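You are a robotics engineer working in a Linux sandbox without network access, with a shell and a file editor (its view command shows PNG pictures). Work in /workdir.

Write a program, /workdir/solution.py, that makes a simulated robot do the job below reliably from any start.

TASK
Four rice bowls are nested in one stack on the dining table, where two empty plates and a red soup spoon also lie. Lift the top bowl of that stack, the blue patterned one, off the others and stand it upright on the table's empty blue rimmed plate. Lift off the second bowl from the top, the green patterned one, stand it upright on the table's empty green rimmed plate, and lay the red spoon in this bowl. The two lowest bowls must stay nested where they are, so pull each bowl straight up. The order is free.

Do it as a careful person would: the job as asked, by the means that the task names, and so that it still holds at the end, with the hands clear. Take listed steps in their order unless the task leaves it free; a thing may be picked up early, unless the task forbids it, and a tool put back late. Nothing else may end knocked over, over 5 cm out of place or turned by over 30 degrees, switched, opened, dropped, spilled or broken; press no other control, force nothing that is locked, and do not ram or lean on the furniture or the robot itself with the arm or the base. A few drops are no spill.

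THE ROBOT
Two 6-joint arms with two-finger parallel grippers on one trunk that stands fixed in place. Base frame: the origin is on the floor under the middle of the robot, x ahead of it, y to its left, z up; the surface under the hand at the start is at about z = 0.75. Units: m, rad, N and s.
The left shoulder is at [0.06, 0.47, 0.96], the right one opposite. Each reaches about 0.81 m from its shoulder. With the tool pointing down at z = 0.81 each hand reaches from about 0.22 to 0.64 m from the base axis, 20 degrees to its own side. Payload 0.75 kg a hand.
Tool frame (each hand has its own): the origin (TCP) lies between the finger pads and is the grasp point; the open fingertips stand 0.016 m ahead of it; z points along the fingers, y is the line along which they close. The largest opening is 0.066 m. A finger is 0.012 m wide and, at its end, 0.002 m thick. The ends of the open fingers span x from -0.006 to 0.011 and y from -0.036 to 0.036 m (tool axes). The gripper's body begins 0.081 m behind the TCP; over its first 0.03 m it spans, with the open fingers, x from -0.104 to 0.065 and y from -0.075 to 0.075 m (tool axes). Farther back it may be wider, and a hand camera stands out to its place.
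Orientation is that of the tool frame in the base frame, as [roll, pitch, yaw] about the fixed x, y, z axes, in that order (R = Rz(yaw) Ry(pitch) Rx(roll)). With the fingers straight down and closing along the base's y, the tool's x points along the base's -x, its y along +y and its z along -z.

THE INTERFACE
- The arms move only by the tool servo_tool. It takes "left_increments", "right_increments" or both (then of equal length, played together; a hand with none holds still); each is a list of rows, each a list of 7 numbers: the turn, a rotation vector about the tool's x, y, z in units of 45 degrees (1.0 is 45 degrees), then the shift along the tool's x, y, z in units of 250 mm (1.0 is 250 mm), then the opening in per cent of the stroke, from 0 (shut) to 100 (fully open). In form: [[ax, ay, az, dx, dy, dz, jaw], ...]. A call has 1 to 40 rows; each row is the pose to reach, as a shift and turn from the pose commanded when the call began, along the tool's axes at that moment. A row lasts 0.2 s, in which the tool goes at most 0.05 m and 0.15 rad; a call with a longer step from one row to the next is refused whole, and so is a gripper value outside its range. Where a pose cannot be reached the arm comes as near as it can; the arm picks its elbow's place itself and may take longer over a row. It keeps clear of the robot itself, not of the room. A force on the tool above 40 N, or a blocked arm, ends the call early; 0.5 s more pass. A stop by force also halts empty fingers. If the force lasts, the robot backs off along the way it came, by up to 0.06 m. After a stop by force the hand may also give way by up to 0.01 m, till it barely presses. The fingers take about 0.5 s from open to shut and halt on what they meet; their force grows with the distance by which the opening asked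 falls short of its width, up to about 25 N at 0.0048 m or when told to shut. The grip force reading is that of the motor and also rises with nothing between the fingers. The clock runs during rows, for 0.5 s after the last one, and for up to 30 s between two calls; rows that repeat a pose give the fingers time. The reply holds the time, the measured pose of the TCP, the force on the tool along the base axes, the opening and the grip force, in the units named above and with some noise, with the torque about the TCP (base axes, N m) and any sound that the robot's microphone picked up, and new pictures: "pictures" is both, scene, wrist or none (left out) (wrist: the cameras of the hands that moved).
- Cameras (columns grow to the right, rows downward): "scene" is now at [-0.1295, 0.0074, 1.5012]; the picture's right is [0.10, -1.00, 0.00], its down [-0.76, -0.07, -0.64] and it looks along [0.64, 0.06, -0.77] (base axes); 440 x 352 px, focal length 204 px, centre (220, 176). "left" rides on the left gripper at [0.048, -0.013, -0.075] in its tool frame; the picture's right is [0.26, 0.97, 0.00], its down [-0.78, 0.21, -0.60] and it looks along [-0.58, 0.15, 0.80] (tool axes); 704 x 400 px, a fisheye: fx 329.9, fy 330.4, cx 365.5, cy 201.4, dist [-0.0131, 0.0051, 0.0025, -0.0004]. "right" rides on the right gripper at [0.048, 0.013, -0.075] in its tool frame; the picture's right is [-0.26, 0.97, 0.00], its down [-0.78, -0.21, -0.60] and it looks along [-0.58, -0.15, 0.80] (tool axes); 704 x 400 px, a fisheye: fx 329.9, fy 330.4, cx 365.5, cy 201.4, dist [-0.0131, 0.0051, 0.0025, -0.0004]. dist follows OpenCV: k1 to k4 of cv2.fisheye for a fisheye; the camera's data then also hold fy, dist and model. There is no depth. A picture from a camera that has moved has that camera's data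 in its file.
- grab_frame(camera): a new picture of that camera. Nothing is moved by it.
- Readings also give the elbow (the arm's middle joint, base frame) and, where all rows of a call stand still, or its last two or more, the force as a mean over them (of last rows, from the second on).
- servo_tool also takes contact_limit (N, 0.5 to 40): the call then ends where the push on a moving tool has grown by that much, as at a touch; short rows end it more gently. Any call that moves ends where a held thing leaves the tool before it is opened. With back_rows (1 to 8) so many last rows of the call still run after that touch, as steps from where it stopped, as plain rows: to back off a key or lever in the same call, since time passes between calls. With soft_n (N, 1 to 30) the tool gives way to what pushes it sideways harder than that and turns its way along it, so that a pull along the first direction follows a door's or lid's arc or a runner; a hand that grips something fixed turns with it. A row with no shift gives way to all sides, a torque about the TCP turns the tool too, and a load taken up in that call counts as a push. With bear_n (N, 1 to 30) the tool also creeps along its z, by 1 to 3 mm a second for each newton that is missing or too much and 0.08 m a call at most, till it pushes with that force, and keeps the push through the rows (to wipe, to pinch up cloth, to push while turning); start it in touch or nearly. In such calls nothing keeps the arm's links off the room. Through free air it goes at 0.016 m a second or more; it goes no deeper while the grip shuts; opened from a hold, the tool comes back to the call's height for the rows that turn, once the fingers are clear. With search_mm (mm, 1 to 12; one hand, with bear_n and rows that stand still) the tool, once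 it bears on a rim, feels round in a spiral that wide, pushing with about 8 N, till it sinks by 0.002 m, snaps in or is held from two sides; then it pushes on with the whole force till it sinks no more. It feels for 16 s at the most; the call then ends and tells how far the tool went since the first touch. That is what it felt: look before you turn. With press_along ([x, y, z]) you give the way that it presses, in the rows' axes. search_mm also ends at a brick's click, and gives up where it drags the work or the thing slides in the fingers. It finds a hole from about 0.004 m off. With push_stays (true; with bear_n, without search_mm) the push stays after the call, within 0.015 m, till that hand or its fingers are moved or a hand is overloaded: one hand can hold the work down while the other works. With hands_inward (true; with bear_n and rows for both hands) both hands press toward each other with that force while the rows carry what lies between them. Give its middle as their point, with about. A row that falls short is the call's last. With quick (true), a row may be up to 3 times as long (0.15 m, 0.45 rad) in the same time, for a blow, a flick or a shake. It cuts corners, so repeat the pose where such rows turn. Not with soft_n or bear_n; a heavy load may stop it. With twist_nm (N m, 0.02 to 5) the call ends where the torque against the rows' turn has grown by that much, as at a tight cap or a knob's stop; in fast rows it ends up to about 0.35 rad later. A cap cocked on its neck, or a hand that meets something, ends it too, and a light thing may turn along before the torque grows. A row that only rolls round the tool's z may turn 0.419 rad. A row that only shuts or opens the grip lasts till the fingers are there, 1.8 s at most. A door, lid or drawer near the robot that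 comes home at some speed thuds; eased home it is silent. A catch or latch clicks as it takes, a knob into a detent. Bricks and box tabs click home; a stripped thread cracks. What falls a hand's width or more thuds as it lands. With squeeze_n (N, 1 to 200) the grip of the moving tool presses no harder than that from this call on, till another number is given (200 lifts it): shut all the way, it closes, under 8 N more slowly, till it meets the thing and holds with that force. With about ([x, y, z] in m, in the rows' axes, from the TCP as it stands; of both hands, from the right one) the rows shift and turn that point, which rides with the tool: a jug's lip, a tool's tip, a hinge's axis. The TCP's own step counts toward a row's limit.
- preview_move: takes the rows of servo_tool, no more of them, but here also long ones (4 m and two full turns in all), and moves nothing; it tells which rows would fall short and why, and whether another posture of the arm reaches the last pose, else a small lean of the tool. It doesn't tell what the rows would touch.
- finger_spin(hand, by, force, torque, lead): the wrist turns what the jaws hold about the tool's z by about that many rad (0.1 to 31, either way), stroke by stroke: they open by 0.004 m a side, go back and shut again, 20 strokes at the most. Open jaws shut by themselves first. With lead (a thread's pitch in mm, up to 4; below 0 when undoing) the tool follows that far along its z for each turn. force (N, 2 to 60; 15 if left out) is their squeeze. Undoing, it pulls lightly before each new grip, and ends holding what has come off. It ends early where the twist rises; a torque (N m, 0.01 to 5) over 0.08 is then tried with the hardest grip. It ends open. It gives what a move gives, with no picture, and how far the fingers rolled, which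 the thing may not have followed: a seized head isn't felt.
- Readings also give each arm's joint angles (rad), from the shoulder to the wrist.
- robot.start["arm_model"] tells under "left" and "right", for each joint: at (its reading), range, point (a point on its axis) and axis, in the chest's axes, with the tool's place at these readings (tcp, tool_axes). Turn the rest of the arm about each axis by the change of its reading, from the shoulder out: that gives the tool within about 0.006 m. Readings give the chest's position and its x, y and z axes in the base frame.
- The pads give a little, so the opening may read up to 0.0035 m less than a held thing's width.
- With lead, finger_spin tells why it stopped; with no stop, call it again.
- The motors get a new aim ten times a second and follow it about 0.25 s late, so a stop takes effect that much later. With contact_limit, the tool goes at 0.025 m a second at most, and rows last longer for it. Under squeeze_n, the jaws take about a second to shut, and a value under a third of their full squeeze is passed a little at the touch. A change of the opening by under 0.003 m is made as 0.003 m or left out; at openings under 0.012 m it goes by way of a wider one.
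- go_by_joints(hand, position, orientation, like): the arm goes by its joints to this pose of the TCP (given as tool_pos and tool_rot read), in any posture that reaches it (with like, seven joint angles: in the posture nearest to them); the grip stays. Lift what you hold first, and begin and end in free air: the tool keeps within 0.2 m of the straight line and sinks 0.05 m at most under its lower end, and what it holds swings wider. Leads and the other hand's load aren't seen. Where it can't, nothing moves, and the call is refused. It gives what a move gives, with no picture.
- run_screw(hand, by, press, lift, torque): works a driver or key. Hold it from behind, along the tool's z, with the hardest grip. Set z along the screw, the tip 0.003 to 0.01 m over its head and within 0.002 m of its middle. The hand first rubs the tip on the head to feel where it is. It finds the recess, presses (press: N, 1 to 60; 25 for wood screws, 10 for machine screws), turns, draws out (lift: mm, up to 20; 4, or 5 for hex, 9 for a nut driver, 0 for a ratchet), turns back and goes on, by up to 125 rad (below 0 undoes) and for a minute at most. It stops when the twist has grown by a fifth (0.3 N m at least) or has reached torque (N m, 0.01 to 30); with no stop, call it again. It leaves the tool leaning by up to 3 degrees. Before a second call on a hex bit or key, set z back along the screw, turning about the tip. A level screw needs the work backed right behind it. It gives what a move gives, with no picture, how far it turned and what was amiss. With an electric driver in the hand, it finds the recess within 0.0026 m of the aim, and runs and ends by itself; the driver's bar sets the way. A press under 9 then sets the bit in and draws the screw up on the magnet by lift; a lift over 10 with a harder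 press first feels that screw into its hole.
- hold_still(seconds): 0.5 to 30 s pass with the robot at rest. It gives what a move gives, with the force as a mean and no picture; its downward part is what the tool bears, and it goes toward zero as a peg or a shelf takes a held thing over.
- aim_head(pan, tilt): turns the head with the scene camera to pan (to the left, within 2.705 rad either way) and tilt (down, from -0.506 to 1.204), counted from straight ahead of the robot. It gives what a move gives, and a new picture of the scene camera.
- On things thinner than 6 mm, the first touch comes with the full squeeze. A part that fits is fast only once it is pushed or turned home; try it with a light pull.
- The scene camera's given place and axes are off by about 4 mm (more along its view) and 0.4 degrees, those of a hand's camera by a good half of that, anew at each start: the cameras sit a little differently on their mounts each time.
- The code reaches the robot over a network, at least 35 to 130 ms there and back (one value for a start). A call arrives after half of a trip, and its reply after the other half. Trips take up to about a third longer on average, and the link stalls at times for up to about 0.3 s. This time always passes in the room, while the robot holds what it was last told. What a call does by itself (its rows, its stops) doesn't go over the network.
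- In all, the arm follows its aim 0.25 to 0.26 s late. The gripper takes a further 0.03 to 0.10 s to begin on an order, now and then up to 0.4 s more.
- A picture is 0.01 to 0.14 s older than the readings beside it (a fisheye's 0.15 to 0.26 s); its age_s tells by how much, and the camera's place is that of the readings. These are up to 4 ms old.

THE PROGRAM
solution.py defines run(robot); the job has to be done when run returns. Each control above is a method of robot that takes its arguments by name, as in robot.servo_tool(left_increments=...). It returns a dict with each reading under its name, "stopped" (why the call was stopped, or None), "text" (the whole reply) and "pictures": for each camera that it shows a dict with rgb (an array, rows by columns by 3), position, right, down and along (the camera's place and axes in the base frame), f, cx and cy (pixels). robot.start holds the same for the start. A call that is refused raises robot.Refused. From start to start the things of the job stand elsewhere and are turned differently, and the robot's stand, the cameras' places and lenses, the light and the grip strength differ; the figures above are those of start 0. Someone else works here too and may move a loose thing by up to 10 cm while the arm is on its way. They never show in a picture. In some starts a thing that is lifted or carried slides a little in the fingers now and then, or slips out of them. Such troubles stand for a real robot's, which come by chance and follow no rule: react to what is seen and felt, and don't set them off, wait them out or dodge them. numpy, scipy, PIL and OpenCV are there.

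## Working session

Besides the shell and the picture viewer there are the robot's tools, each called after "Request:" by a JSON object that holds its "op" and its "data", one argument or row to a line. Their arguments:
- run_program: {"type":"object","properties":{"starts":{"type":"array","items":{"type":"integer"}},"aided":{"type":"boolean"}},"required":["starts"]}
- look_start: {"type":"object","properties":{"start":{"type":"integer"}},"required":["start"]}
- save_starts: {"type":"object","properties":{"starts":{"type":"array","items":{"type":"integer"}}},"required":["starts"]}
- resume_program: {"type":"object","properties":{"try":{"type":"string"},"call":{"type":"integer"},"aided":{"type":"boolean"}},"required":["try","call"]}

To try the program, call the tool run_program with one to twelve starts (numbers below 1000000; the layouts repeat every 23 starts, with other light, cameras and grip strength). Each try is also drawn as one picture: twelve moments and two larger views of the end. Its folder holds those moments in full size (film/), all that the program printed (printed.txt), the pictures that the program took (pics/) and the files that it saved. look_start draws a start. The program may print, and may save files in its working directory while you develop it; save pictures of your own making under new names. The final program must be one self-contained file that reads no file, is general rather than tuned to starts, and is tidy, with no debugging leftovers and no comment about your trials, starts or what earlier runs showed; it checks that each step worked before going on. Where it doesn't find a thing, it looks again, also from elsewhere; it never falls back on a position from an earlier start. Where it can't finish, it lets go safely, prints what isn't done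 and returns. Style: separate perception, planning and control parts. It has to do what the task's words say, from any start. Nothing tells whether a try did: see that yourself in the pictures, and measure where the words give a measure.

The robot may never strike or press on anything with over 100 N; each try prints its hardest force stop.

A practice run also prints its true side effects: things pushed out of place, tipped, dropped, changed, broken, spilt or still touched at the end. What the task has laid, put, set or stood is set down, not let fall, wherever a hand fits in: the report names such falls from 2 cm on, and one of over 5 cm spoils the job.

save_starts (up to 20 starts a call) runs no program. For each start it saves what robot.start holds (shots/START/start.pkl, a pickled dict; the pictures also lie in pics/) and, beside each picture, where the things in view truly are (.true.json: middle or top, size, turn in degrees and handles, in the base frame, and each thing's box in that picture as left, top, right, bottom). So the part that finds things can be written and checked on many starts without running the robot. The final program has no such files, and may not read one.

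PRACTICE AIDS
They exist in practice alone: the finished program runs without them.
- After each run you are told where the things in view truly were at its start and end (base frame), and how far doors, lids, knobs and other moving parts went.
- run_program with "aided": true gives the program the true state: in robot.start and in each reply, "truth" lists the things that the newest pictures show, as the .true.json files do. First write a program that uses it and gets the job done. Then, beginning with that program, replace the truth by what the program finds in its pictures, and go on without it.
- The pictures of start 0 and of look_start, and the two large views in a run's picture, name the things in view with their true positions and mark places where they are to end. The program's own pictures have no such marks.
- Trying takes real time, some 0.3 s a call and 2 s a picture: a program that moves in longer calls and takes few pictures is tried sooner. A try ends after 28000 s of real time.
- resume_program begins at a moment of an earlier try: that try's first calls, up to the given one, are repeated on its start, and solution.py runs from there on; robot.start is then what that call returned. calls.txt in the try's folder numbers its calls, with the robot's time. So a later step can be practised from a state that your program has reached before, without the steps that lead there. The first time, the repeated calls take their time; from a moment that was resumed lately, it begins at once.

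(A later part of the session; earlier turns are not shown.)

View /workdir/dev/v.png

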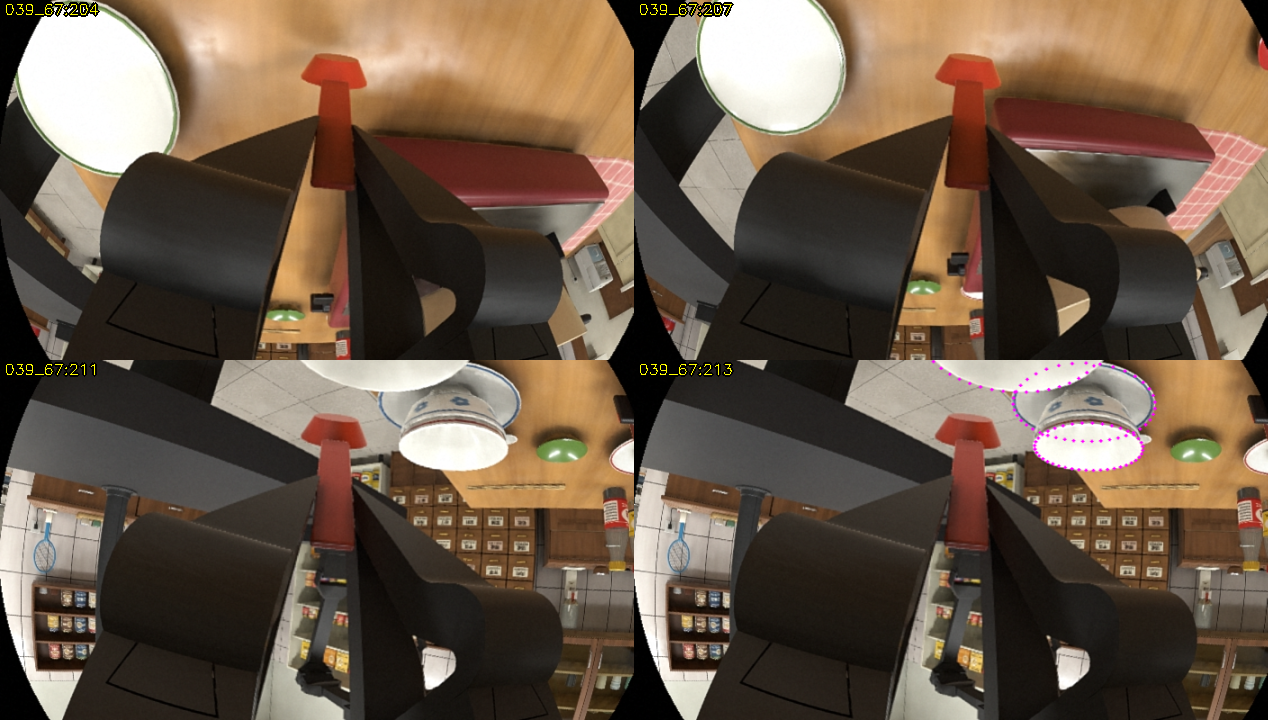

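```bash
cd /workdir && wc -l src/*.py && cat src/p0.py && cat src/p5.py
```

```text
   29 src/p0.py
  155 src/p1.py
  128 src/p2.py
  375 src/p3.py
  211 src/p4.py
  275 src/p5.py
  216 src/p6.py
  400 src/p7.py
  145 src/p8.py
 1934 total
import copy
import itertools

import cv2
import numpy as np
from scipy.ndimage import gaussian_filter1d, map_coordinates, maximum_filter
from scipy.optimize import minimize
from scipy.spatial.transform import Rotation

# The task calls the green bowl the second from the top and wants the two lowest left nested. Where
# the green one is the third, both cannot hold. With True, the bowl over it is lifted aside and
# afterwards nested in the lowest one; with False, the job stops after the blue bowl.
MAY_LIFT_COVERING_BOWL = True

TABLE_Z = 0.75
WORK_AREA = ((0.24, 0.68), (-0.42, 0.42))
UP = np.array([0.0, 0.0, 1.0])

BOWL_COUNT = 4
BOWL_RADIUS = 0.0567
BOWL_HEIGHT = 0.0567
BOWL_PITCH = 0.0106
BOWL_BODY = ((0.054, 0.046), (0.0505, 0.034), (0.046, 0.022), (0.036, 0.013), (0.024, 0.0))
BAND_DEPTH = 0.005
PLATE_RADIUS = 0.0797
PLATE_HEIGHT = 0.0205
PLATE_FLOOR = 0.0055
FINGER_TIP = 0.016
MAX_OPENING = 0.066


# ======================================================================================
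# Planning: views
# ======================================================================================

TRAVEL_Z = 0.95
EASY_REACH = 0.555  # from shoulder to wrist; a straighter arm reads its friction as a large force


def park_pose(arm):
    return Pose([0.30, 0.35 * arm.sign, 1.03], np.diag([-1.0, 1.0, -1.0]))


def toward_shoulder(arm, point):
    return heading(bearing(arm.kinematics.shoulder - point))


def overreach(arm, hand):
    """By how much this pose stretches the arm beyond its easy reach."""
    return max(np.linalg.norm(hand.to_outer(arm.kinematics.wrist) - arm.kinematics.shoulder) - EASY_REACH, 0.0)


def eased(arm, hand):
    """A pose in free air, drawn toward the shoulder where it would stretch the arm far."""
    return hand.shifted(max(overreach(arm, hand) - 0.018, 0.0) * toward_shoulder(arm, hand.p))


def viewing_pose(arm, point, pitch, distance, rise):
    """A pose short of this point whose camera faces it from the side of the arm's shoulder."""
    outward = toward_shoulder(arm, point)
    z = -np.cos(pitch) * UP - np.sin(pitch) * outward
    x = np.cos(pitch) * outward - np.sin(pitch) * UP
    return Pose(point + distance * outward + rise * UP, np.column_stack([x, np.cross(z, x), z]))


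def top_view(arm, dish):
    return viewing_pose(arm, dish.top, 0.0, 0.03, 0.0)


def slanting_view(arm, dish):
    """The pose from which a bowl's far rim stands out against the table, not against its plate."""
    return viewing_pose(arm, dish.top, 0.0, 0.08, 0.0)


def side_view(arm, stack):
    """The pose from which the camera sees the bands under the stack's rims."""
    return viewing_pose(arm, stack.top, 0.38, 0.10, -0.03)


def survey_views(arm, place):
    """Poses that look down on this place from three sides, leaning as far as the reach demands."""
    point = np.array([place[0], place[1], TABLE_Z + 0.05])
    lean = np.append(np.zeros(3), np.cross(UP, toward_shoulder(arm, point)))
    for swing in (-0.75, 0.0, 0.75):
        upright = viewing_pose(arm, point, 0.0, 0.08, 0.18).nudged([0, 0, 0, 0, 0, swing], about=point)
        views = (upright.nudged(angle * lean, about=point) for angle in np.arange(0.0, 0.7, 0.05))
        view = next((view for view in views if not overreach(arm, view) and arm.reaches(view)), None)
        if view is not None:
            yield view.shifted(max(TRAVEL_Z - view.p[2], 0.0) * UP)


# ======================================================================================
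# Planning: room for the hand
# ======================================================================================

# The underside of the hand in the tool frame: the rail, the two brackets and the fingers' roots.
HAND_BODY = np.vstack([box_points((-0.022, 0.022), np.linspace(-0.075, 0.075, 7), -0.081),
                       box_points((0.04, 0.065), (-0.025, 0.0, 0.025), -0.068),
                       box_points((-0.06, -0.08, -0.104), (-0.035, 0.0, 0.035), -0.1),
                       box_points((-0.02, 0.02), (-0.045, 0.045), -0.05)])


def hand_points(opening):
    """The underside of the hand, and the outer faces of the fingers at this opening."""
    rows = ((0.0, 0.009, 0.002, FINGER_TIP), (-0.008, 0.013, 0.0095, -0.002), (-0.016, 0.016, 0.017, -0.02),
            (-0.018, 0.018, 0.023, -0.035))
    fingers = [box_points((back, front), (-opening / 2 - thick, opening / 2 + thick), z)
               for back, front, thick, z in rows]
    return np.vstack([HAND_BODY, *fingers])


def clearance(points, things):
    """How far these points stay from the dishes and the stove."""
    return min((thing.gap(points) for thing in things), default=np.inf)


def backed_off(hand, distance):
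    return hand.shifted(-distance * hand.R[:, 2])


def cheapest(options, feasible):
    return next((option for option in sorted(options, key=lambda option: option[0]) if feasible(option)), None)


# ======================================================================================
# Planning: bowls
# ======================================================================================

PINCH_BEARING = np.radians(112.5)  # each hand pinches on its own side, a little toward the robot
PINCH_LEAN = 0.29  # the fingers lie along the bowl's sloping wall
PINCH_DEPTH = 0.006  # of the fingertips under the rim; the next rim is BOWL_PITCH under it
PINCH_RADIUS = 0.0532
RIM_OPENING = 0.034
LOOSE_DEPTH = 0.015  # a fallen bowl's place is less sure, and it has no other rim close under its own
LOOSE_OPENING = 0.046


def rim_pinch(bowl, side, sign, depth):
    """The pose that pinches the top bowl's wall at this bearing, with the tool's y outward or inward."""
    axis = bowl.pose.R[:, 2]
    outward = bowl.pose.R @ heading(side)
    z = -np.cos(PINCH_LEAN) * axis - np.sin(PINCH_LEAN) * outward
    y = (np.cos(PINCH_LEAN) * outward - np.sin(PINCH_LEAN) * axis) * sign
    rim = bowl.top + PINCH_RADIUS * outward
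    return Pose(rim + (depth - FINGER_TIP) * z, np.column_stack([np.cross(y, z), y, z]))


def loose_pinches(arm, bowl, obstacles):
    """Clear pinches on a fallen bowl, each with a cost and the bowl's pose in the hand.

    High on the rim is best. Fingers that lean a little off the wall turn the bowl into line.
    """
    usual = rim_pinch(bowl, PINCH_BEARING * arm.sign, arm.sign, LOOSE_DEPTH)
    points = hand_points(LOOSE_OPENING)
    for side, sign, off in itertools.product(np.arange(32) * np.pi / 16, (1, -1), (0.0, 0.17, 0.34)):
        aligned = rim_pinch(bowl, side, sign, LOOSE_DEPTH)
        hand = aligned @ Pose(R=turn([off * sign, 0.0, 0.0]))
        stretch, body = overreach(arm, backed_off(hand, 0.06)), hand.to_outer(points)
        clear = clearance(body, obstacles) > 0.003 and body[:, 2].min() > TABLE_Z + 0.03
        if clear and stretch < 0.03 and abs(hand.R[2, 0]) < 0.3:
            unusual = np.linalg.norm(usual.twist_to(hand)[3:])
            cost = 0.2 * unusual ** 2 + 8 * off ** 2 + 40 * stretch - 150 * hand.p[2]
            yield cost, hand, aligned.inverse() @ bowl.pose


def righting(hand, held, yaw):
    """The hand's way that lifts the held bowl clear and turns it upright about its middle."""
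    bowl = hand.shifted(0.035 * UP) @ held
    twist, middle = bowl.twist_to(Pose(bowl.p, turn(yaw * UP))), bowl.to_outer(BOWL_HEIGHT / 2 * UP)
    return [bowl.nudged(part * twist, about=middle) @ held.inverse() for part in np.linspace(0, 1, 7)]


def plan_loose_pinch(arm, bowl, obstacles):
    """The best pinch on a fallen bowl, the bowl's pose in the hand and the way to right it, or None."""
    for _, hand, held in sorted(loose_pinches(arm, bowl, obstacles), key=lambda option: option[0])[:24]:
        way_in = [backed_off(hand, 0.07), hand]
        for yaw in sorted(np.arange(-7, 8) * 0.4, key=abs) if all(map(arm.reaches, way_in)) else []:
            way = righting(hand, held, yaw)
            if (max(overreach(arm, pose) for pose in way) < 0.03 and overreach(arm, way[-1]) < 0.01
                    and arm.reaches(way[-1]) and arm.trace(way_in + way) is not None):
                return hand, held, way
    return None


def seat_on(dish):
    """Where the foot of a bowl rests on this plate or in this bowl."""
    rise = len(dish.rims) * BOWL_PITCH if dish.body else PLATE_FLOOR
    return dish.pose.p + rise * UP


def setting_pose(held, base, upright):
    """The hand's pose with the held bowl on the base; a deep pinch stays clear of the rim under it."""
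    depth = BOWL_HEIGHT - held.to_inner([0.0, 0.0, FINGER_TIP])[2]
    short = 1.5 * max(depth - 0.008, 0.0) if base.body else 0.0
    return Pose(seat_on(base) + short * UP, upright) @ held.inverse()


def low_path(start, end, dishes):
    """Poses of a bowl from over start to over end, as low as the dishes on the way allow.

    It goes higher over bowls, whose rims would catch its foot if it has sagged in the fingers.
    """
    def floor(dish, point):
        beside = max(level_distance(point, dish.top) - dish.radius - 0.035, 0.0)
        return dish.top[2] + (0.008 if dish.body else 0.0) - beside

    twist, path = start.twist_to(end), []
    count = int(max(np.linalg.norm(twist[:2]), np.linalg.norm(twist[3:]) / 3.5) / 0.02) + 2
    for part in np.linspace(0, 1, count):
        pose = start.nudged(part * twist)
        pose.p[2] = max(TABLE_Z + PLATE_HEIGHT, *(floor(dish, pose.p) for dish in dishes)) + 0.016
        path.append(pose)
    return path


def plan_carrying(arm, base, dishes):
    """The held bowl's turn over the base, as near its present one as may be, and the hand's way there."""
    held = arm.load.pose
    start = arm.pose @ held

    def option(yaw):
        end = Pose(seat_on(base), turn((bearing(start.R[:, 0]) + yaw) * UP))
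        way = [pose @ held.inverse() for pose in low_path(start, end, dishes)]
        return yaw ** 2 + 50 * max(overreach(arm, way[-1]) - 0.02, 0.0), end.R, way

    best = cheapest(map(option, np.arange(-8, 9) * 0.3),
                    lambda option: arm.reaches(option[2][-1]) and arm.trace(option[2]) is not None)
    return best and best[1:]


# ======================================================================================
# Planning: the spoon
# ======================================================================================

SPOON_OPENING = 0.032
SPOON_SLANT = 0.3  # jaws that close along a steeper line roll the flat handle over


def spoon_grasps(arm, spoon, dishes, stoves):
    """Clear poses of the hand on the spoon's handle, each with a cost and the spoon in the hand.

    A hand that closes a little askew turns the spoon into line.
    """
    grip = spoon.pose.to_outer(spoon.GRIP)
    outward = bearing(toward_shoulder(arm, grip))
    way_in = np.vstack([hand_points(SPOON_OPENING) - back * UP for back in (0.0, 0.015, 0.03, 0.05, 0.08, 0.11)])
    for lean, swing, askew, flip in itertools.product(np.arange(0.1, 1.15, 0.1), np.arange(-4, 5) * 0.25,
                                                      (-0.5, -0.25, 0.0, 0.25, 0.5), (1, -1)):
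        along = heading(bearing(spoon.pose.R[:, 0]) + askew)
        z = -np.cos(lean) * UP - np.sin(lean) * heading(outward + swing)
        y = flip * unit(np.cross(z, along))
        x = np.cross(y, z)
        if abs(y[2]) > SPOON_SLANT:
            continue
        depth = (max(spoon.GRIP[2] - 0.002, 0.007) - 0.009 * abs(y[2]) - 0.004 * abs(x[2])) / np.cos(lean)
        hand = Pose(grip + (depth - FINGER_TIP) * z - 0.004 * x, np.column_stack([x, y, z]))
        gaps = np.array([clearance(hand.to_outer(way_in), things) for things in (dishes, stoves)])
        if gaps.min() > -0.003:  # the shapes of hand, dishes and stove are all a little generous
            facing = np.arccos(np.clip(unit(x * [1, 1, 0]) @ heading(outward), -1, 1))
            cost = (lean ** 2 + 8 * y[2] ** 2 + 2 * askew ** 2 + 0.1 * facing ** 2
                    + np.sum((np.maximum(0.016 - gaps, 0.0) / 0.012) ** 2) + 400 * overreach(arm, hand) ** 2)
            aligned = turn(askew * UP) @ spoon.pose.R
            yield cost, hand, spoon.at(hand.inverse() @ Pose(grip - aligned @ spoon.GRIP, aligned))


def spoon_layings(arm, start, held, bowl, obstacles):
    """Clear poses that hold the spoon just over its rest in the bowl, with their costs.

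    The handle is kept away from the part of the rim by which the bowl is still to be lifted.
    The spoon may go in flatter if the hand needs the room, and steeper if it hangs from the fingers.
    """
    for steeper, penalty in ((0.0, 0.0), (-0.18, 0.54), (-0.3, 2.5), (0.35, 0.8), (0.7, 1.1), (1.05, 1.4)):
        dipped = turn([0.0, -steeper - held.DIP, 0.0])
        points = np.vstack(held.parts()) @ dipped.T
        heel = points[points[:, 2] < points[:, 2].min() + 0.001].mean(axis=0)
        rest = np.array([-0.014, 0.0, -0.042 - 0.084 * min(steeper, 0.0)])
        for yaw in np.arange(0, 2 * np.pi, np.pi / 12):
            if bowl.handled_at is not None and np.cos(yaw - bowl.handled_at) > np.cos(1.1):
                continue
            hand = Pose(bowl.top, turn(yaw * UP)) @ Pose(rest - heel, dipped) @ held.pose.inverse()
            body = hand.to_outer(HAND_BODY)
            gap = min(clearance(body, obstacles), body[:, 2].min() - TABLE_Z - 0.02)
            if gap > 0.004:
                swing = np.linalg.norm(start.twist_to(hand)[3:])
                away = max(hand.R[:, 2] @ toward_shoulder(arm, bowl.top), 0.0)
                lean = max(np.arccos(-hand.R[2, 2]) - 0.6, 0.0)
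                yield penalty + 0.15 * swing ** 2 + 2 * away + 4 * lean ** 2 + (max(0.014 - gap, 0) / 0.006) ** 2, hand


def plan_laying(arm, start, held, bowl, obstacles):
    """The best pose that lays the held spoon in the bowl, or None."""
    best = cheapest(spoon_layings(arm, start, held, bowl, obstacles), lambda option: arm.reaches(option[1]))


def plan_spoon_grasp(arm, spoon, bowl, dishes, stoves, barred):
    """The best grasp, unlike the barred ones, from which this arm can lay the spoon in the bowl, or None."""
    def feasible(option):
        _, hand, held = option
        return (all(np.linalg.norm(hand.twist_to(other) * [10, 10, 10, 1, 1, 1]) > 0.35 for other in barred)
                and arm.reaches(hand) and arm.reaches(backed_off(hand, 0.1))
                and plan_laying(arm, hand, held, bowl, dishes + stoves) is not None)

    return cheapest(spoon_grasps(arm, spoon, dishes, stoves), feasible)
```

```bash
cd /workdir && cat src/p6.py && cat src/p8.py
```

```text
# ======================================================================================
# Control: one arm
# ======================================================================================

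class Failure(Exception):
    """A step cannot be done."""


class Slip(Failure):
    """The held thing has left the fingers."""


class Slide(Failure):
    """The held thing has moved in the fingers."""


class Blocked(Failure):
    """The hand has met something on its way."""


class Arm:
    """An arm that is commanded in true poses, making up for its friction and its reading errors."""

    PLAY = np.array([2.0, 18.0, 9.0, 3.0, 5.0, 3.0]) * 1e-3  # how far each joint trails its aim
    EMPTY = 0.001  # shut jaws that are no wider than this hold nothing

    def __init__(self, robot, side):
        self.robot, self.side = robot, side
        self.sign = 1 if side == "left" else -1
        self.kinematics = Kinematics(robot.start, side)
        self.offset = np.zeros(6)  # true joint angles less the read ones
        self.doubt = np.diag(np.radians([1.0, 1.0, 1.2, 2.0, 2.0, 2.5]) ** 2)
        self.lead = np.zeros(6)
        self.jaw = MAX_OPENING
        self.load = None  # the held thing, with its pose in the tool frame
        self.taken_at = None  # the tool's pose when it took that thing
        self.oriented = False
        self._read(robot.start)
        self.aim = self.joints
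        self.told_seat = self.reading.inverse() @ told_camera(robot.start["pictures"][side])
        self.seat = self.told_seat  # the camera's pose in the tool frame

    @property
    def pose(self):
        return self.kinematics.forward(self.joints + self.offset)

    def _read(self, reply):
        self.joints = np.array(reply[self.side + "_joint angles"])[self.kinematics.moving]
        self.opening = reply[self.side + "_opening"]
        self.support = reply[self.side + "_wrist_force"][2]  # the upward force on the tool, friction included
        rotation = Rotation.from_euler("xyz", reply[self.side + "_tool_rot"]).as_matrix()
        self._read_tool(Pose(reply[self.side + "_tool_pos"], rotation))

    def _read_tool(self, tool):
        self.reading = tool
        joints = self.kinematics.inverse(tool, self.joints)
        self.joints = self.joints if joints is None else joints

    # ---- camera ----

    def _picture(self):
        """A new picture; its camera's told place is also the newest reading of the arm."""
        picture = self.robot.grab_frame(camera=self.side)["pictures"][self.side]
        self._read_tool(told_camera(picture) @ self.told_seat.inverse())
        return picture

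    def calibrate_camera(self, picture=None):
        """Finds the camera's seat from the open fingers; tells how well their outline fitted."""
        picture = picture or self._picture()
        self.seat, quality = locate_hand_camera(picture, self.told_seat, self.opening)
        return quality

    def shot(self):
        picture = self._picture()
        return Shot(picture, self.pose @ self.seat).hide_robot()

    def camera_at(self, error):
        offset = self.offset + np.linalg.cholesky(self.doubt) @ error
        return self.kinematics.forward(self.joints + offset) @ self.seat

    def learn(self, sighting):
        root = np.linalg.cholesky(self.doubt)
        self.offset = self.offset + root @ sighting.camera_error
        self.doubt = root @ sighting.camera_doubt @ root.T
        self.oriented = True

    def _forget(self, degrees):
        """The reading errors change with posture and load."""
        self.doubt = self.doubt + np.eye(6) * np.radians(degrees) ** 2

    # ---- motion ----

    def reaches(self, goal):
        """Whether the pose is well within reach, in the posture that the arm works in."""
        goal = goal.shifted(-0.008 * toward_shoulder(self, goal.p))
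        base = -bearing(goal.p - self.kinematics.shoulder)
        roll = base + bearing(-goal.R[:, 0])
        joints = self.kinematics.inverse(goal, [self.sign * base, 0.5, 1.6, 0.0, 1.0, self.sign * roll])
        return joints is not None and joints[4] > 0.25 and abs(joints[5]) < 2.8

    def _line(self, joints, pose, twist, step, roll=0.0):
        """Joint angles along this twist from the pose, with a further roll of the tool, or None."""
        angle = np.linalg.norm(twist[3:] + roll * pose.R[:, 2])
        line = []
        for part in np.linspace(0, 1, int(max(np.linalg.norm(twist[:3]), angle / 3.5) / step) + 2)[1:]:
            joints = self.kinematics.inverse(pose.nudged(part * twist) @ Pose(R=turn(part * roll * UP)), joints)
            if joints is None:
                return None
            line.append(joints)
        return line

    def trace(self, goals, step=0.024):
        """True joint angles along straight lines through the goals, or None if they are out of reach.

        A wide turn that would run into the wrist's stop is made the other way round.
        """
        path, pose = [self.joints + self.offset], self.pose
        for goal in goals:
            twist = pose.twist_to(goal)
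            line = self._line(path[-1], pose, twist, step)
            if line is None and np.linalg.norm(twist[3:]) > 0.6:
                line = self._line(path[-1], pose, twist, step, 2 * np.pi * self.sign * np.sign(path[-1][5]))
            if line is None:
                return None
            path, pose = path + line, goal

    def move(self, *goals, step=0.024, jaw=None, steady=False):
        """Goes along straight lines through the goals, by this step in each row.

        A joint that turns back is led by its play. With steady, the leads stay as they are, which
        is more exact for going on in the same direction.
        """
        path = self.trace(goals, step)
        if path is None:
            raise Failure(f"the {self.side} arm cannot reach {np.round(goals[-1].p, 2)}")
        sag = self.aim - self.joints - self.lead
        lead, aims = self.lead, [self.aim]
        for joints, change in zip(path[1:], np.diff(path, axis=0)):
            if not steady:
                lead = np.clip(lead + 10 * change, -self.PLAY, self.PLAY)
            aim = joints - self.offset + sag + lead
            aims += list(np.linspace(aims[-1], aim, self._rows_between(aims[-1], aim) + 1)[1:])
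        self.jaw = self.jaw if jaw is None else jaw
        before = self.joints
        stopped = self._play(aims[1:] + aims[-1:])
        self._forget(0.1 + 0.6 * np.abs(self.joints - before).max())
        sliding = ((self.joints - before) * np.sign(lead) > 0.002) & (np.abs(lead) >= self.PLAY)
        remaining = np.clip(self.aim - sag - self.joints, -self.PLAY, self.PLAY)
        self.lead = remaining if stopped else np.where(sliding, lead, remaining)
        self._check(stopped)

    def _rows_between(self, aim, following):
        twist = self.kinematics.forward(aim).twist_to(self.kinematics.forward(following))
        return int(max(np.linalg.norm(twist[:3]) / 0.04, np.linalg.norm(twist[3:]) / 0.12)) + 1

    def _play(self, aims):
        """Sends the aims as rows; returns why they were cut short, if they were."""
        for first in range(0, len(aims), 40):
            origin, rows = self.kinematics.forward(self.aim).inverse(), []
            for aim in aims[first:first + 40]:
                change = origin @ self.kinematics.forward(aim)
                row = [*rotvec_of(change.R) / (np.pi / 4), *change.p / 0.25, 100 * self.jaw / MAX_OPENING]
                rows.append([float(value) for value in row])
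            try:
                reply = self.robot.servo_tool(**{self.side + "_increments": rows})
            except self.robot.Refused as refusal:
                raise Failure(f"the {self.side} arm refused a move: {refusal}") from refusal
            self._read(reply)
            self.aim = self.joints if reply["stopped"] else aim
            if reply["stopped"]:
                return reply["stopped"]
        return None

    def _check(self, stopped):
        if self.load is not None and self.opening < self.EMPTY:
            self.load = None
            raise Slip(f"the {self.side} hand lost its hold")
        if stopped:
            raise Blocked(f"the {self.side} arm was stopped: {stopped}")

    def settle(self, goal, step, tolerance):
        """Goes on to the goal in the same direction, and again while it stays short of it."""
        for _ in range(3):
            self.move(goal, step=step, steady=True)
            if (goal.p - self.pose.p) @ goal.R[:, 2] < tolerance:
                return

    def lower(self, goal):
        """Goes down to the goal in stages, and no farther once something bears the hand."""
        for height in (0.018, 0.008, -0.001):
            self.move(goal.shifted(height * UP), step=0.005, steady=True)
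            if self.pose.p[2] > goal.p[2] + height + 0.005 and self.support > 10.0:
                return

    def rise(self, z, step=0.024):
        """Up to this height, or as far toward it as the arm reaches."""
        for height in np.arange(z - self.pose.p[2], 0.003, -0.01):
            goal = eased(self, self.pose.shifted(height * UP))
            if self.trace([goal], step) is not None:
                return self.move(goal, step=step)

    def set_jaw(self, opening):
        self.jaw = opening
        self._check(self._play([self.aim] * 3))

    def take(self, load):
        self.load, self.taken_at = load, self.pose
        self._forget(0.4)

    def release(self, opening):
        self.load = None
        self.set_jaw(opening)
        self._forget(0.4)


# ======================================================================================
# The job
# ======================================================================================

GOALS = {"blue": "the blue bowl upright on the blue rimmed plate",
         "green": "the green bowl upright on the green rimmed plate",
         "spoon": "the red spoon in the green bowl",
         "cover": "the bowl that was lifted aside nested in the stack again"}


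class Job:
    def __init__(self, robot):
        self.place = Workplace(robot)
        self.stack, self.plates, self.bowls = None, {}, {}
        self.to_do = {"blue", "green", "spoon"}

    def arm_for(self, dish):
        return self.place.left if dish.top[1] > self.stack.top[1] else self.place.right

    def find_dishes(self):
        """Finds the stack and the stove, and returns the plates round the stack."""
        for shot in self.place.scene_shots():
            stacks = find_dishes(shot, Dish.bowls((0, 0), BOWL_COUNT))
            plates = find_dishes(shot, Dish.plate((0, 0)), stacks[:1])
            if stacks:
                plates = [plate for plate in plates if level_distance(plate.top, stacks[0].top) < 0.36]
                if len(plates) >= 2:
                    self.stack = stacks[0]
                    self.place.dishes = [self.stack] + plates
                    stove = find_stove(shot, self.place.dishes)
                    self.place.stoves = [stove] if stove else []
                    return plates
        raise Failure("the stack and the two plates are not to be seen")

    def read_plates(self, plates):
        """Tells the plates apart by the colour of their rims."""
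        for plate in sorted(plates, key=lambda plate: -plate.top[1]):
            arm, others = self.arm_for(plate), [dish for dish in self.place.dishes if dish is not plate]
            for height in (0.15, 0.12):
                shot = self.place.approach(arm, plate, lambda: top_view(arm, plate), (height,))
                colour = plate_colour(shot, plate, others)
                note('plate', colour)  #D
                if colour:
                    self.plates[colour] = plate
                    break
        if len(self.plates) < 2:
            raise Failure("there is no blue rimmed and green rimmed plate to be seen")

    def read_stack(self):
        """The bowls' colours from the top down, read from the side."""
        first = self.arm_for(self.plates["blue"])
        for arm in (first, self.place.other(first)):
            self.place.approach(arm, self.stack, lambda: side_view(arm, self.stack), (0.11,))
            arm.move(side_view(arm, self.stack), step=0.012)
            shot = arm.shot()
            colours = band_colours(shot, self.stack)
            note('bands', colours, shot=(shot.camera.p, shot.camera.R), top=self.stack.top)  #D
            arm.rise(self.stack.top[2] + 0.08)
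            if None not in colours and colours.count("blue") == colours.count("green") == 1:
                return colours
        raise Failure("the bowls' colours cannot be told")

    def serve(self, colour, stack):
        """Stands this stack's top bowl on the plate of this colour."""
        plate = self.plates[colour]
        self.to_do.add(colour)
        self.bowls[colour] = self.place.move_bowl(self.arm_for(plate), stack, plate)
        self.to_do.discard(colour)

    def put_spoon(self, bowl, arm):
        """Lays the spoon in this bowl, with the hand that reaches both best; looks first with this one."""
        place, barred = self.place, []
        for _ in range(6):
            place.search_spoon(arm)
            plans = [(plan_spoon_grasp(each, place.spoon, bowl, place.dishes, place.stoves, barred), each)
                     for each in (place.left, place.right)]
            plans = [(*plan, each) for plan, each in plans if plan]
            if not plans:
                raise Failure("no hand reaches both the spoon and the green bowl")
            _, hand, held, arm = min(plans, key=lambda plan: plan[0])
            note('plan', arm.side, cost=round(_, 2))  #D
            try:
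                if not place.take_spoon(arm, hand, held):
                    continue
                place.lay_spoon(arm, bowl)
            except (Slip, Blocked) as trouble:
                print(f"Trouble: {trouble}; the spoon is looked for again.")
                if isinstance(trouble, Blocked):
                    barred.append(hand)
                place.let_go(arm)
                arm.rise(bowl.top[2] + 0.08)
            if place.holds_spoon(arm, bowl):
                return
        raise Failure("the spoon does not get into the green bowl")

    def try_spoon(self, bowl, arm):
        """The bowls are still to be served if the spoon fails."""
        try:
            self.put_spoon(bowl, arm)
            self.to_do.discard("spoon")
        except Failure as failure:
            print(f"Spoon: {failure}.")
            self.place.withdraw()

    def do(self):
        place = self.place
        place.prepare()
        self.read_plates(self.find_dishes())
        colours = self.read_stack()
        order = "from the top the bowls are " + ", ".join(colours)
        if colours[0] != "blue":
            raise Failure(order + ": the blue one is not on top")
        self.serve("blue", self.stack)
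        holder, server = self.arm_for(self.plates["blue"]), self.arm_for(self.plates["green"])
        covered = colours[1] != "green"
        if covered:
            if colours[2] != "green" or not MAY_LIFT_COVERING_BOWL:
                raise Failure(order + ": the green one is among the two lowest, which must stay nested")
            print(f"Note: {order}; the {colours[1]} one is lifted aside and then nested in the lowest one.")
            self.to_do.add("cover")
            place.move_bowl(holder, self.stack, self.bowls["blue"])
        self.stack.handled_at = (PINCH_BEARING + 0.15) * server.sign
        self.try_spoon(self.stack, holder)
        self.serve("green", self.stack)
        if not place.holds_spoon(server, self.bowls["green"]):
            self.to_do.add("spoon")
            self.try_spoon(self.bowls["green"], server)
        if covered:
            place.move_bowl(holder, self.bowls["blue"], self.stack)
            self.to_do.discard("cover")
            if not place.rests_on(holder, self.bowls["blue"], self.plates["blue"]):
                self.serve("blue", self.bowls["blue"])


def run(robot):
    job = Job(robot)
    try:
        job.do()
    except (Failure, robot.Refused) as failure:
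        print(f"Stopped: {failure}.")
    job.place.withdraw()
    for goal in sorted(job.to_do):
        print(f"Not done: {GOALS[goal]}.")
```

```bash
cd /workdir && cat src/p7.py
```

```text
# ======================================================================================
# Control: looking, taking and setting down
# ======================================================================================

ONE_WALL = 0.0045  # jaws that stay wider than this may hold two bowls' walls


class Workplace:
    """The robot at the table: what it knows of the things, and the skills that handle them."""

    def __init__(self, robot):
        self.robot = robot
        self.left, self.right = Arm(robot, "left"), Arm(robot, "right")
        self.dishes, self.stoves, self.spoon = [], [], None

    def other(self, arm):
        return self.left if arm is self.right else self.right

    # ---- looking ----

    def prepare(self):
        """Takes both hands out of the head's view and calibrates their cameras."""
        for arm in (self.left, self.right):
            quality = arm.calibrate_camera(self.robot.start["pictures"][arm.side])
            self.park(arm)
            if quality < 0.75:
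                arm.calibrate_camera()

    def park(self, arm):
        if level_distance(arm.pose.p, park_pose(arm).p) > 0.03:
            arm.rise(TRAVEL_Z)
            arm.move(park_pose(arm))

    def scene_shots(self):
        """Pictures from the head, each with another aim."""
        for pan, tilt in ((0.0, 0.9), (0.25, 1.05), (-0.25, 0.8)):
            yield Shot(self.robot.aim_head(pan=pan, tilt=tilt)["pictures"]["scene"]).hide_robot()

    def look(self, arm):
        """Corrects the arm's errors and the dishes' places by a new picture of the hand's camera."""
        shot, screens = arm.shot(), []
        if isinstance(arm.load, Dish):
            screens.append(arm.load.at(arm.pose @ arm.load.pose))
        elif isinstance(arm.load, Spoon):
            self.watch_spoon(arm, shot)
        reaches = NEAR_REACHES if arm.oriented else WIDE_REACHES
        seen = follow_dishes(shot, self.dishes, arm.camera_at, reaches, screens)
        before = arm.pose  #D
        if any(map(seen.shows, self.dishes)):
            arm.learn(seen)
            shot.camera = arm.pose @ arm.seat
        note('look', arm.side, d=before.twist_to(arm.pose), sup=[(seen.support[d], seen.expected[d]) for d in self.dishes], pos=[d.top for d in self.dishes], offset=arm.offset, doubt=arm.doubt, ok=True, shot=(shot.camera.p, shot.camera.R), hand=(arm.pose.p, arm.pose.R), dishes=[(d.pose.p, d.pose.R, d.rims) for d in self.dishes + screens])  #D
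        return shot, seen

    @staticmethod
    def watch_spoon(arm, shot):
        """Checks that the held spoon sits in the fingers as it did, and leaves it out of the picture."""
        moved = spoon_in_hand(shot, arm.pose, arm.load, arm.opening)
        note('in hand', moved is not None, q=spoon_in_hand.q)  #D
        if moved is not None:
            arm.load = moved
            raise Slide("the spoon has moved in the fingers")
        shot.hide(shot.redness > 20)

    def look_for(self, arm, dish, may_hide=False):
        """A new picture if it shows the dish, or, with may_hide, could not have shown it."""
        shot, seen = self.look(arm)
        return shot if seen.vouches(dish) or (may_hide and seen.allows(dish)) else None

    def look_for_spoon(self, arm):
        """Tells whether a new picture shows the spoon on the table, and notes where it lies."""
        shot, _ = self.look(arm)
        screens = [dish for dish in self.dishes if dish.body]
        found = find_spoon(shot, arm.camera_at, screens, self.spoon)
        before = arm.pose  #D
        if found:
            self.spoon, seen = found
            arm.learn(seen)
        note('spoon', q=find_spoon.all, kind=type(self.spoon).__name__[0] if found else None, p=self.spoon.pose.p if found else 0, yaw=round(np.degrees(bearing(self.spoon.pose.R[:, 0]))) if found else 0, err=arm.pose.p - before.p)  #D
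        return found is not None

    def search(self, arm, dish):
        """Looks for a dish that is not where it was: from higher up, then from the head."""
        note('search')  #D
        arm.rise(TRAVEL_Z + 0.03)
        if self.look_for(arm, dish):
            return
        for shot in self.scene_shots():
            if follow_dishes(shot, self.dishes, lambda _: shot.camera, SCENE_REACHES).vouches(dish):
                return
            self.park(arm)
        raise Failure("a dish is no longer to be seen")

    def approach(self, arm, dish, goal, heights, jaw=None, may_hide=False):
        """Comes down over goal(), which follows the dish, and looks from each of these heights.

        Begins anew from the top wherever the dish turns out to be elsewhere. Returns the last picture.
        """
        def waypoint(stage):
            pose = goal().shifted(heights[stage] * UP)
            return pose if stage else eased(arm, pose)

        self.park(self.other(arm))
        for _ in range(5):
            for stage in range(len(heights)):
                arm.move(waypoint(stage), step=0.012 if stage else 0.024, jaw=jaw)
                shot = self.look_for(arm, dish, may_hide or stage > 0)
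                if not shot:
                    self.search(arm, dish)
                    break
                if level_distance(arm.pose.p, waypoint(stage).p) > (0.01 if stage else 0.03):
                    arm.rise(waypoint(0).p[2])
                    break
            else:
                return shot
        raise Failure("the hand does not get over the dish")

    def let_go(self, arm):
        """Frees the hand; what it still holds goes back to the place where it was taken."""
        if arm.load is not None:
            arm.rise(TRAVEL_Z - 0.03)
            arm.move(eased(arm, arm.taken_at.shifted((TRAVEL_Z - 0.03 - arm.taken_at.p[2]) * UP)))
            arm.move(arm.taken_at, step=0.006)
        if arm.jaw < RIM_OPENING:
            arm.release(RIM_OPENING)
        arm.rise(min(arm.pose.p[2] + 0.06, TRAVEL_Z), step=0.012)

    def withdraw(self):
        """Takes both hands away, empty, as far as that can be done."""
        for arm, step in itertools.product((self.left, self.right), (self.let_go, self.park)):
            try:
                step(arm)
            except Failure as failure:
                print(f"While withdrawing: {failure}.")

    # ---- bowls ----

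    def pinch_rim(self, arm, stack):
        """Shuts the fingers on the wall of the top bowl, and of that one alone."""
        def goal():
            return rim_pinch(stack, side, arm.sign, depth)

        side, depth = PINCH_BEARING * arm.sign, PINCH_DEPTH
        for attempt in range(7):
            self.approach(arm, stack, goal, (0.09, 0.04, 0.016), jaw=RIM_OPENING)
            arm.move(goal().shifted(0.004 * UP), step=0.004, steady=True)
            if not self.look_for(arm, stack):
                continue
            for _ in range(3):  # the joints stick and then slide on, so each step is aimed short
                arm.move(goal().shifted(0.3 * (arm.pose.p[2] - goal().p[2]) * UP), step=0.002, steady=True)
                error = arm.pose.p - goal().p
                if error[2] < 0.0015:
                    break
            note('pinch', err=error)  #D
            if -0.0025 < error[2] < 0.002 and np.linalg.norm(error[:2]) < 0.004:
                arm.set_jaw(0.012)
                arm.set_jaw(0.0)
                note('shut', err=arm.pose.p - goal().p, opening=arm.opening)  #D
                if arm.EMPTY < arm.opening < ONE_WALL:
                    return
                depth += 0.001 if arm.opening < arm.EMPTY else -0.0007
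                side += 0.3 * arm.sign * (attempt % 2)
                arm.set_jaw(RIM_OPENING)
            arm.rise(arm.pose.p[2] + 0.03, step=0.012)
        raise Failure("the fingers do not get hold of one bowl's rim")

    def drop_top(self, stack):
        """Strikes the top bowl of this stack from what is known."""
        stack.recount(-1)
        if not stack.rims:
            self.dishes.remove(stack)

    def lift_bowl(self, arm, stack):
        """Takes the top bowl and begins to pull it straight up."""
        self.pinch_rim(arm, stack)
        pose = stack.pose @ Pose((len(stack.rims) - 1) * BOWL_PITCH * UP)
        arm.take(Dish.bowls((0, 0)).at(arm.pose.inverse() @ pose))
        self.drop_top(stack)
        arm.move(arm.pose.shifted(0.02 * UP), step=0.004)

    def set_bowl(self, arm, base):
        """Carries the held bowl low to this plate or bowl and lets go there; returns the bowls it tops."""
        def goal():
            return setting_pose(arm.load.pose, base, upright)

        for _ in range(5):
            plan = plan_carrying(arm, base, self.dishes)
            if plan is None:
                raise Failure("the hand does not reach the bowl's place")
            upright, way = plan
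            note('carry', yaw=round(np.degrees(bearing(upright[:, 0]))))  #D
            arm.move(way[0], *way)
            if not self.look_for(arm, base, may_hide=True):
                self.search(arm, base)
            elif level_distance(arm.pose.p, goal().p) < 0.015:
                break
        else:
            raise Failure("the bowl does not get over its place")
        arm.move(goal().shifted(0.012 * UP), step=0.012)
        arm.move(goal().shifted(-0.001 * UP), step=0.003, steady=True)
        note('set', err=arm.pose.p - goal().p)  #D
        arm.shot()  #D
        arm.release(0.012)
        arm.set_jaw(RIM_OPENING)
        arm.rise(arm.pose.p[2] + 0.05, step=0.012)
        if base.body:
            base.recount(+1)
            return base
        bowls = Dish.bowls(base.pose.p, 1, seat_on(base)[2])
        bowls.under = base
        self.dishes.append(bowls)
        return bowls

    def rests_on(self, arm, bowls, base):
        """Whether the top one of these bowls is seen upright in the middle of the base."""
        self.park(self.other(arm))
        arm.rise(bowls.top[2] + 0.06)
        for height in (0.09, 0.07, 0.12):
            arm.move(eased(arm, slanting_view(arm, bowls).shifted(height * UP)), jaw=MAX_OPENING)
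            seen = self.look(arm)[1]
            note('rests', sup=(seen.support[bowls], seen.expected[bowls]), err=bowls.top - base.top)  #D
            if seen.shows(bowls):
                return level_distance(bowls.top, base.top) < 0.018
        return False

    def move_bowl(self, arm, stack, base):
        """Moves the stack's top bowl onto the base, also if it slips; returns the bowls that it tops."""
        for attempt in range(7):
            try:
                if attempt == 0:
                    self.lift_bowl(arm, stack)
                else:
                    self.retrieve_bowl(arm, stack.pose.p, base.pose.p)
                bowls = self.set_bowl(arm, base)
            except Slip as slip:
                print(f"Trouble: {slip}; the bowl is looked for and taken again.")
                continue
            if self.rests_on(arm, bowls, base):
                return bowls
            self.drop_top(bowls)
        raise Failure("the bowl does not get onto its place")

    # ---- a bowl that has fallen ----

    def look_at_plates(self, arm, *strays):
        """Corrects the arm by the plates and these stray bowls; a stray one may hide the other bowls."""
        shot = arm.shot()
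        things = [dish for dish in self.dishes if not dish.body] + list(strays)
        seen = Sighting(shot, things, arm.camera_at, NEAR_REACHES,
                        screens=[dish for dish in self.dishes if dish.body])
        before = arm.pose  #D
        if any(map(seen.shows, things)):
            arm.learn(seen)
            shot.camera = arm.pose @ arm.seat
        for bowl in filter(seen.shows, strays):
            bowl.pose = seen.pose[bowl]
        note('survey', arm.side, d=before.twist_to(arm.pose), sup=[(seen.support[d], seen.expected[d]) for d in things], shot=(shot.camera.p, shot.camera.R))  #D
        return shot

    def survey(self, last, near):
        """Pictures of this place from several sides, by both hands; this one looks last."""
        shots = []
        for arm in (last, self.other(last)):
            arm.set_jaw(RIM_OPENING)
        for arm in (self.other(last), last):
            self.park(self.other(arm))
            for view in survey_views(arm, near):
                arm.rise(TRAVEL_Z)
                arm.move(view, jaw=MAX_OPENING)
                shots.append(self.look_at_plates(arm))
        return shots

    def retrieve_bowl(self, arm, start, end):
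        """Finds the bowl that was lost between these places and takes it, however it lies.

        If only the other hand reaches its wall, that hand first nests it in the nearest bowls.
        """
        helper = self.other(arm)
        for part in (0.5, 1.0, 0.0, 0.6):
            place = start + part * (end - start)
            bowl = find_fallen_bowl(self.survey(arm, place), place, self.dishes)
            if bowl is None:
                continue
            stack = nested_in(bowl, self.dishes)
            note('fallen', p=bowl.top, tilt=round(np.degrees(bowl.tilt)), nested=stack is not None)  #D
            if stack is not None:
                stack.recount(+1)
            elif self.lift_loose_bowl(arm, bowl):
                return
            elif bowl.tilt > 0.2 and self.lift_loose_bowl(helper, bowl):
                stacks = [dish for dish in self.dishes if dish.body]
                stack = self.set_bowl(helper, min(stacks, key=lambda dish: level_distance(dish.top, helper.pose.p)))
            if stack is not None:
                self.lift_bowl(arm, stack)
                return
        raise Failure("the bowl that slipped is not found or not got hold of")

    def lift_loose_bowl(self, arm, bowl):
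        """Takes a bowl that lies anyhow and turns it upright in the air; False if it is out of reach."""
        plan = plan_loose_pinch(arm, bowl, self.dishes + self.stoves)
        if plan is None:
            return False
        hand, held, way = plan
        grasp = bowl.pose.inverse() @ hand
        self.park(self.other(arm))
        for distance, step in ((0.07, 0.024), (0.035, 0.012)):
            arm.move(backed_off(hand, distance), step=step, jaw=LOOSE_OPENING)
            self.look_at_plates(arm, bowl)
            hand = bowl.pose @ grasp
        arm.settle(hand, 0.006, 0.003)
        for opening in (0.03, 0.012, 0.0):
            arm.set_jaw(opening)
        note('loose shut', arm=arm.side, err=hand.to_inner(arm.pose.p), opening=arm.opening, off=round(np.degrees(np.linalg.norm(rotvec_of((grasp @ held).R)))))  #D
        if not arm.EMPTY < arm.opening < 2 * ONE_WALL:
            arm.set_jaw(LOOSE_OPENING)
            arm.move(backed_off(hand, 0.06), step=0.012)
            raise Slip("the fingers missed the bowl's wall")
        arm.take(bowl.at(held.shifted(-hand.to_inner(arm.pose.p) * [1.0, 0.0, 1.0])))
        arm.move(arm.pose.shifted(0.015 * UP), step=0.004)
        arm.move(*way, step=0.018)
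        return True

    # ---- the spoon ----

    def search_spoon(self, first):
        """Looks for the spoon from where this hand is, and then from several sides with either hand."""
        if self.look_for_spoon(first):
            return
        middle = np.mean([dish.top for dish in self.dishes], axis=0)
        for aside, arm in itertools.product((0.08, 0.0, 0.18), (self.other(first), first)):
            self.park(self.other(arm))
            for view in survey_views(arm, middle + [0.04, aside * arm.sign, 0.0]):
                arm.rise(TRAVEL_Z)
                arm.move(view, jaw=MAX_OPENING)
                if self.look_for_spoon(arm):
                    return
        raise Failure("the red spoon is not to be seen")

    def take_spoon(self, arm, hand, held):
        """Takes the spoon by this planned grasp; tells whether it was still there and is held."""
        grasp = self.spoon.pose.inverse() @ hand
        self.park(self.other(arm))
        arm.rise(TRAVEL_Z - 0.04)
        for distance, step, slack, jaw in ((0.14, 0.024, 0.022, 0.05), (0.07, 0.014, 0.014, 0.04),
                                           (0.03, 0.01, 0.01, SPOON_OPENING)):
            before = self.spoon.pose
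            arm.move(backed_off(before @ grasp, distance), step=step, jaw=jaw)
            found = self.look_for_spoon(arm)
            change = before.twist_to(self.spoon.pose)
            if not found or np.linalg.norm(change[:3]) > slack or abs(change[5]) > 0.2:
                arm.move(backed_off(arm.pose, 0.14 - distance))
                return False
        hand = self.spoon.pose @ grasp
        arm.move(backed_off(hand, 0.012), step=0.005, steady=True)
        arm.settle(hand, 0.004, 0.003)
        note('spoon at', err=hand.to_inner(arm.pose.p))  #D
        arm.set_jaw(0.02)
        arm.set_jaw(0.0)
        note('spoon shut', err=hand.to_inner(arm.pose.p), opening=arm.opening)  #D
        if arm.opening > arm.EMPTY:
            arm.take(held)
        else:
            arm.set_jaw(SPOON_OPENING)
        arm.move(backed_off(arm.pose, 0.03), step=0.008)
        arm.move(backed_off(hand, 0.1))
        return arm.load is not None

    def lay_spoon(self, arm, bowl):
        """Brings the held spoon head down into the bowl and lets go of it just over its rest."""
        def goal():
            return Pose(bowl.top + offset, hand.R)

        for _ in range(6):
            try:
                self.watch_spoon(arm, arm.shot())
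                hand = plan_laying(arm, arm.pose, arm.load, bowl, self.dishes + self.stoves)
                if hand is None:
                    raise Failure("the spoon cannot be brought to the bowl")
                offset = hand.p - bowl.top
                arm.rise(hand.p[2] + 0.09)
                self.approach(arm, bowl, goal, (0.095, 0.04), may_hide=True)
                break
            except Slide as slide:
                print(f"Trouble: {slide}; its way into the bowl is planned anew.")
                arm.rise(bowl.top[2] + 0.11)
        else:
            raise Failure("the spoon does not stay put in the fingers")
        arm.lower(goal())
        note('lay', err=arm.pose.p - goal().p)  #D
        arm.shot()  #D
        arm.release(0.024)
        arm.move(backed_off(arm.pose, 0.03), step=0.01)
        arm.rise(bowl.top[2] + 0.08)

    def holds_spoon(self, arm, bowl):
        shot = self.approach(arm, bowl, lambda: slanting_view(arm, bowl), (0.12,), jaw=MAX_OPENING)
        note('red area', area=round(red_area_in(shot, bowl) * 1e6))  #D
        return red_area_in(shot, bowl) > 0.0003
```

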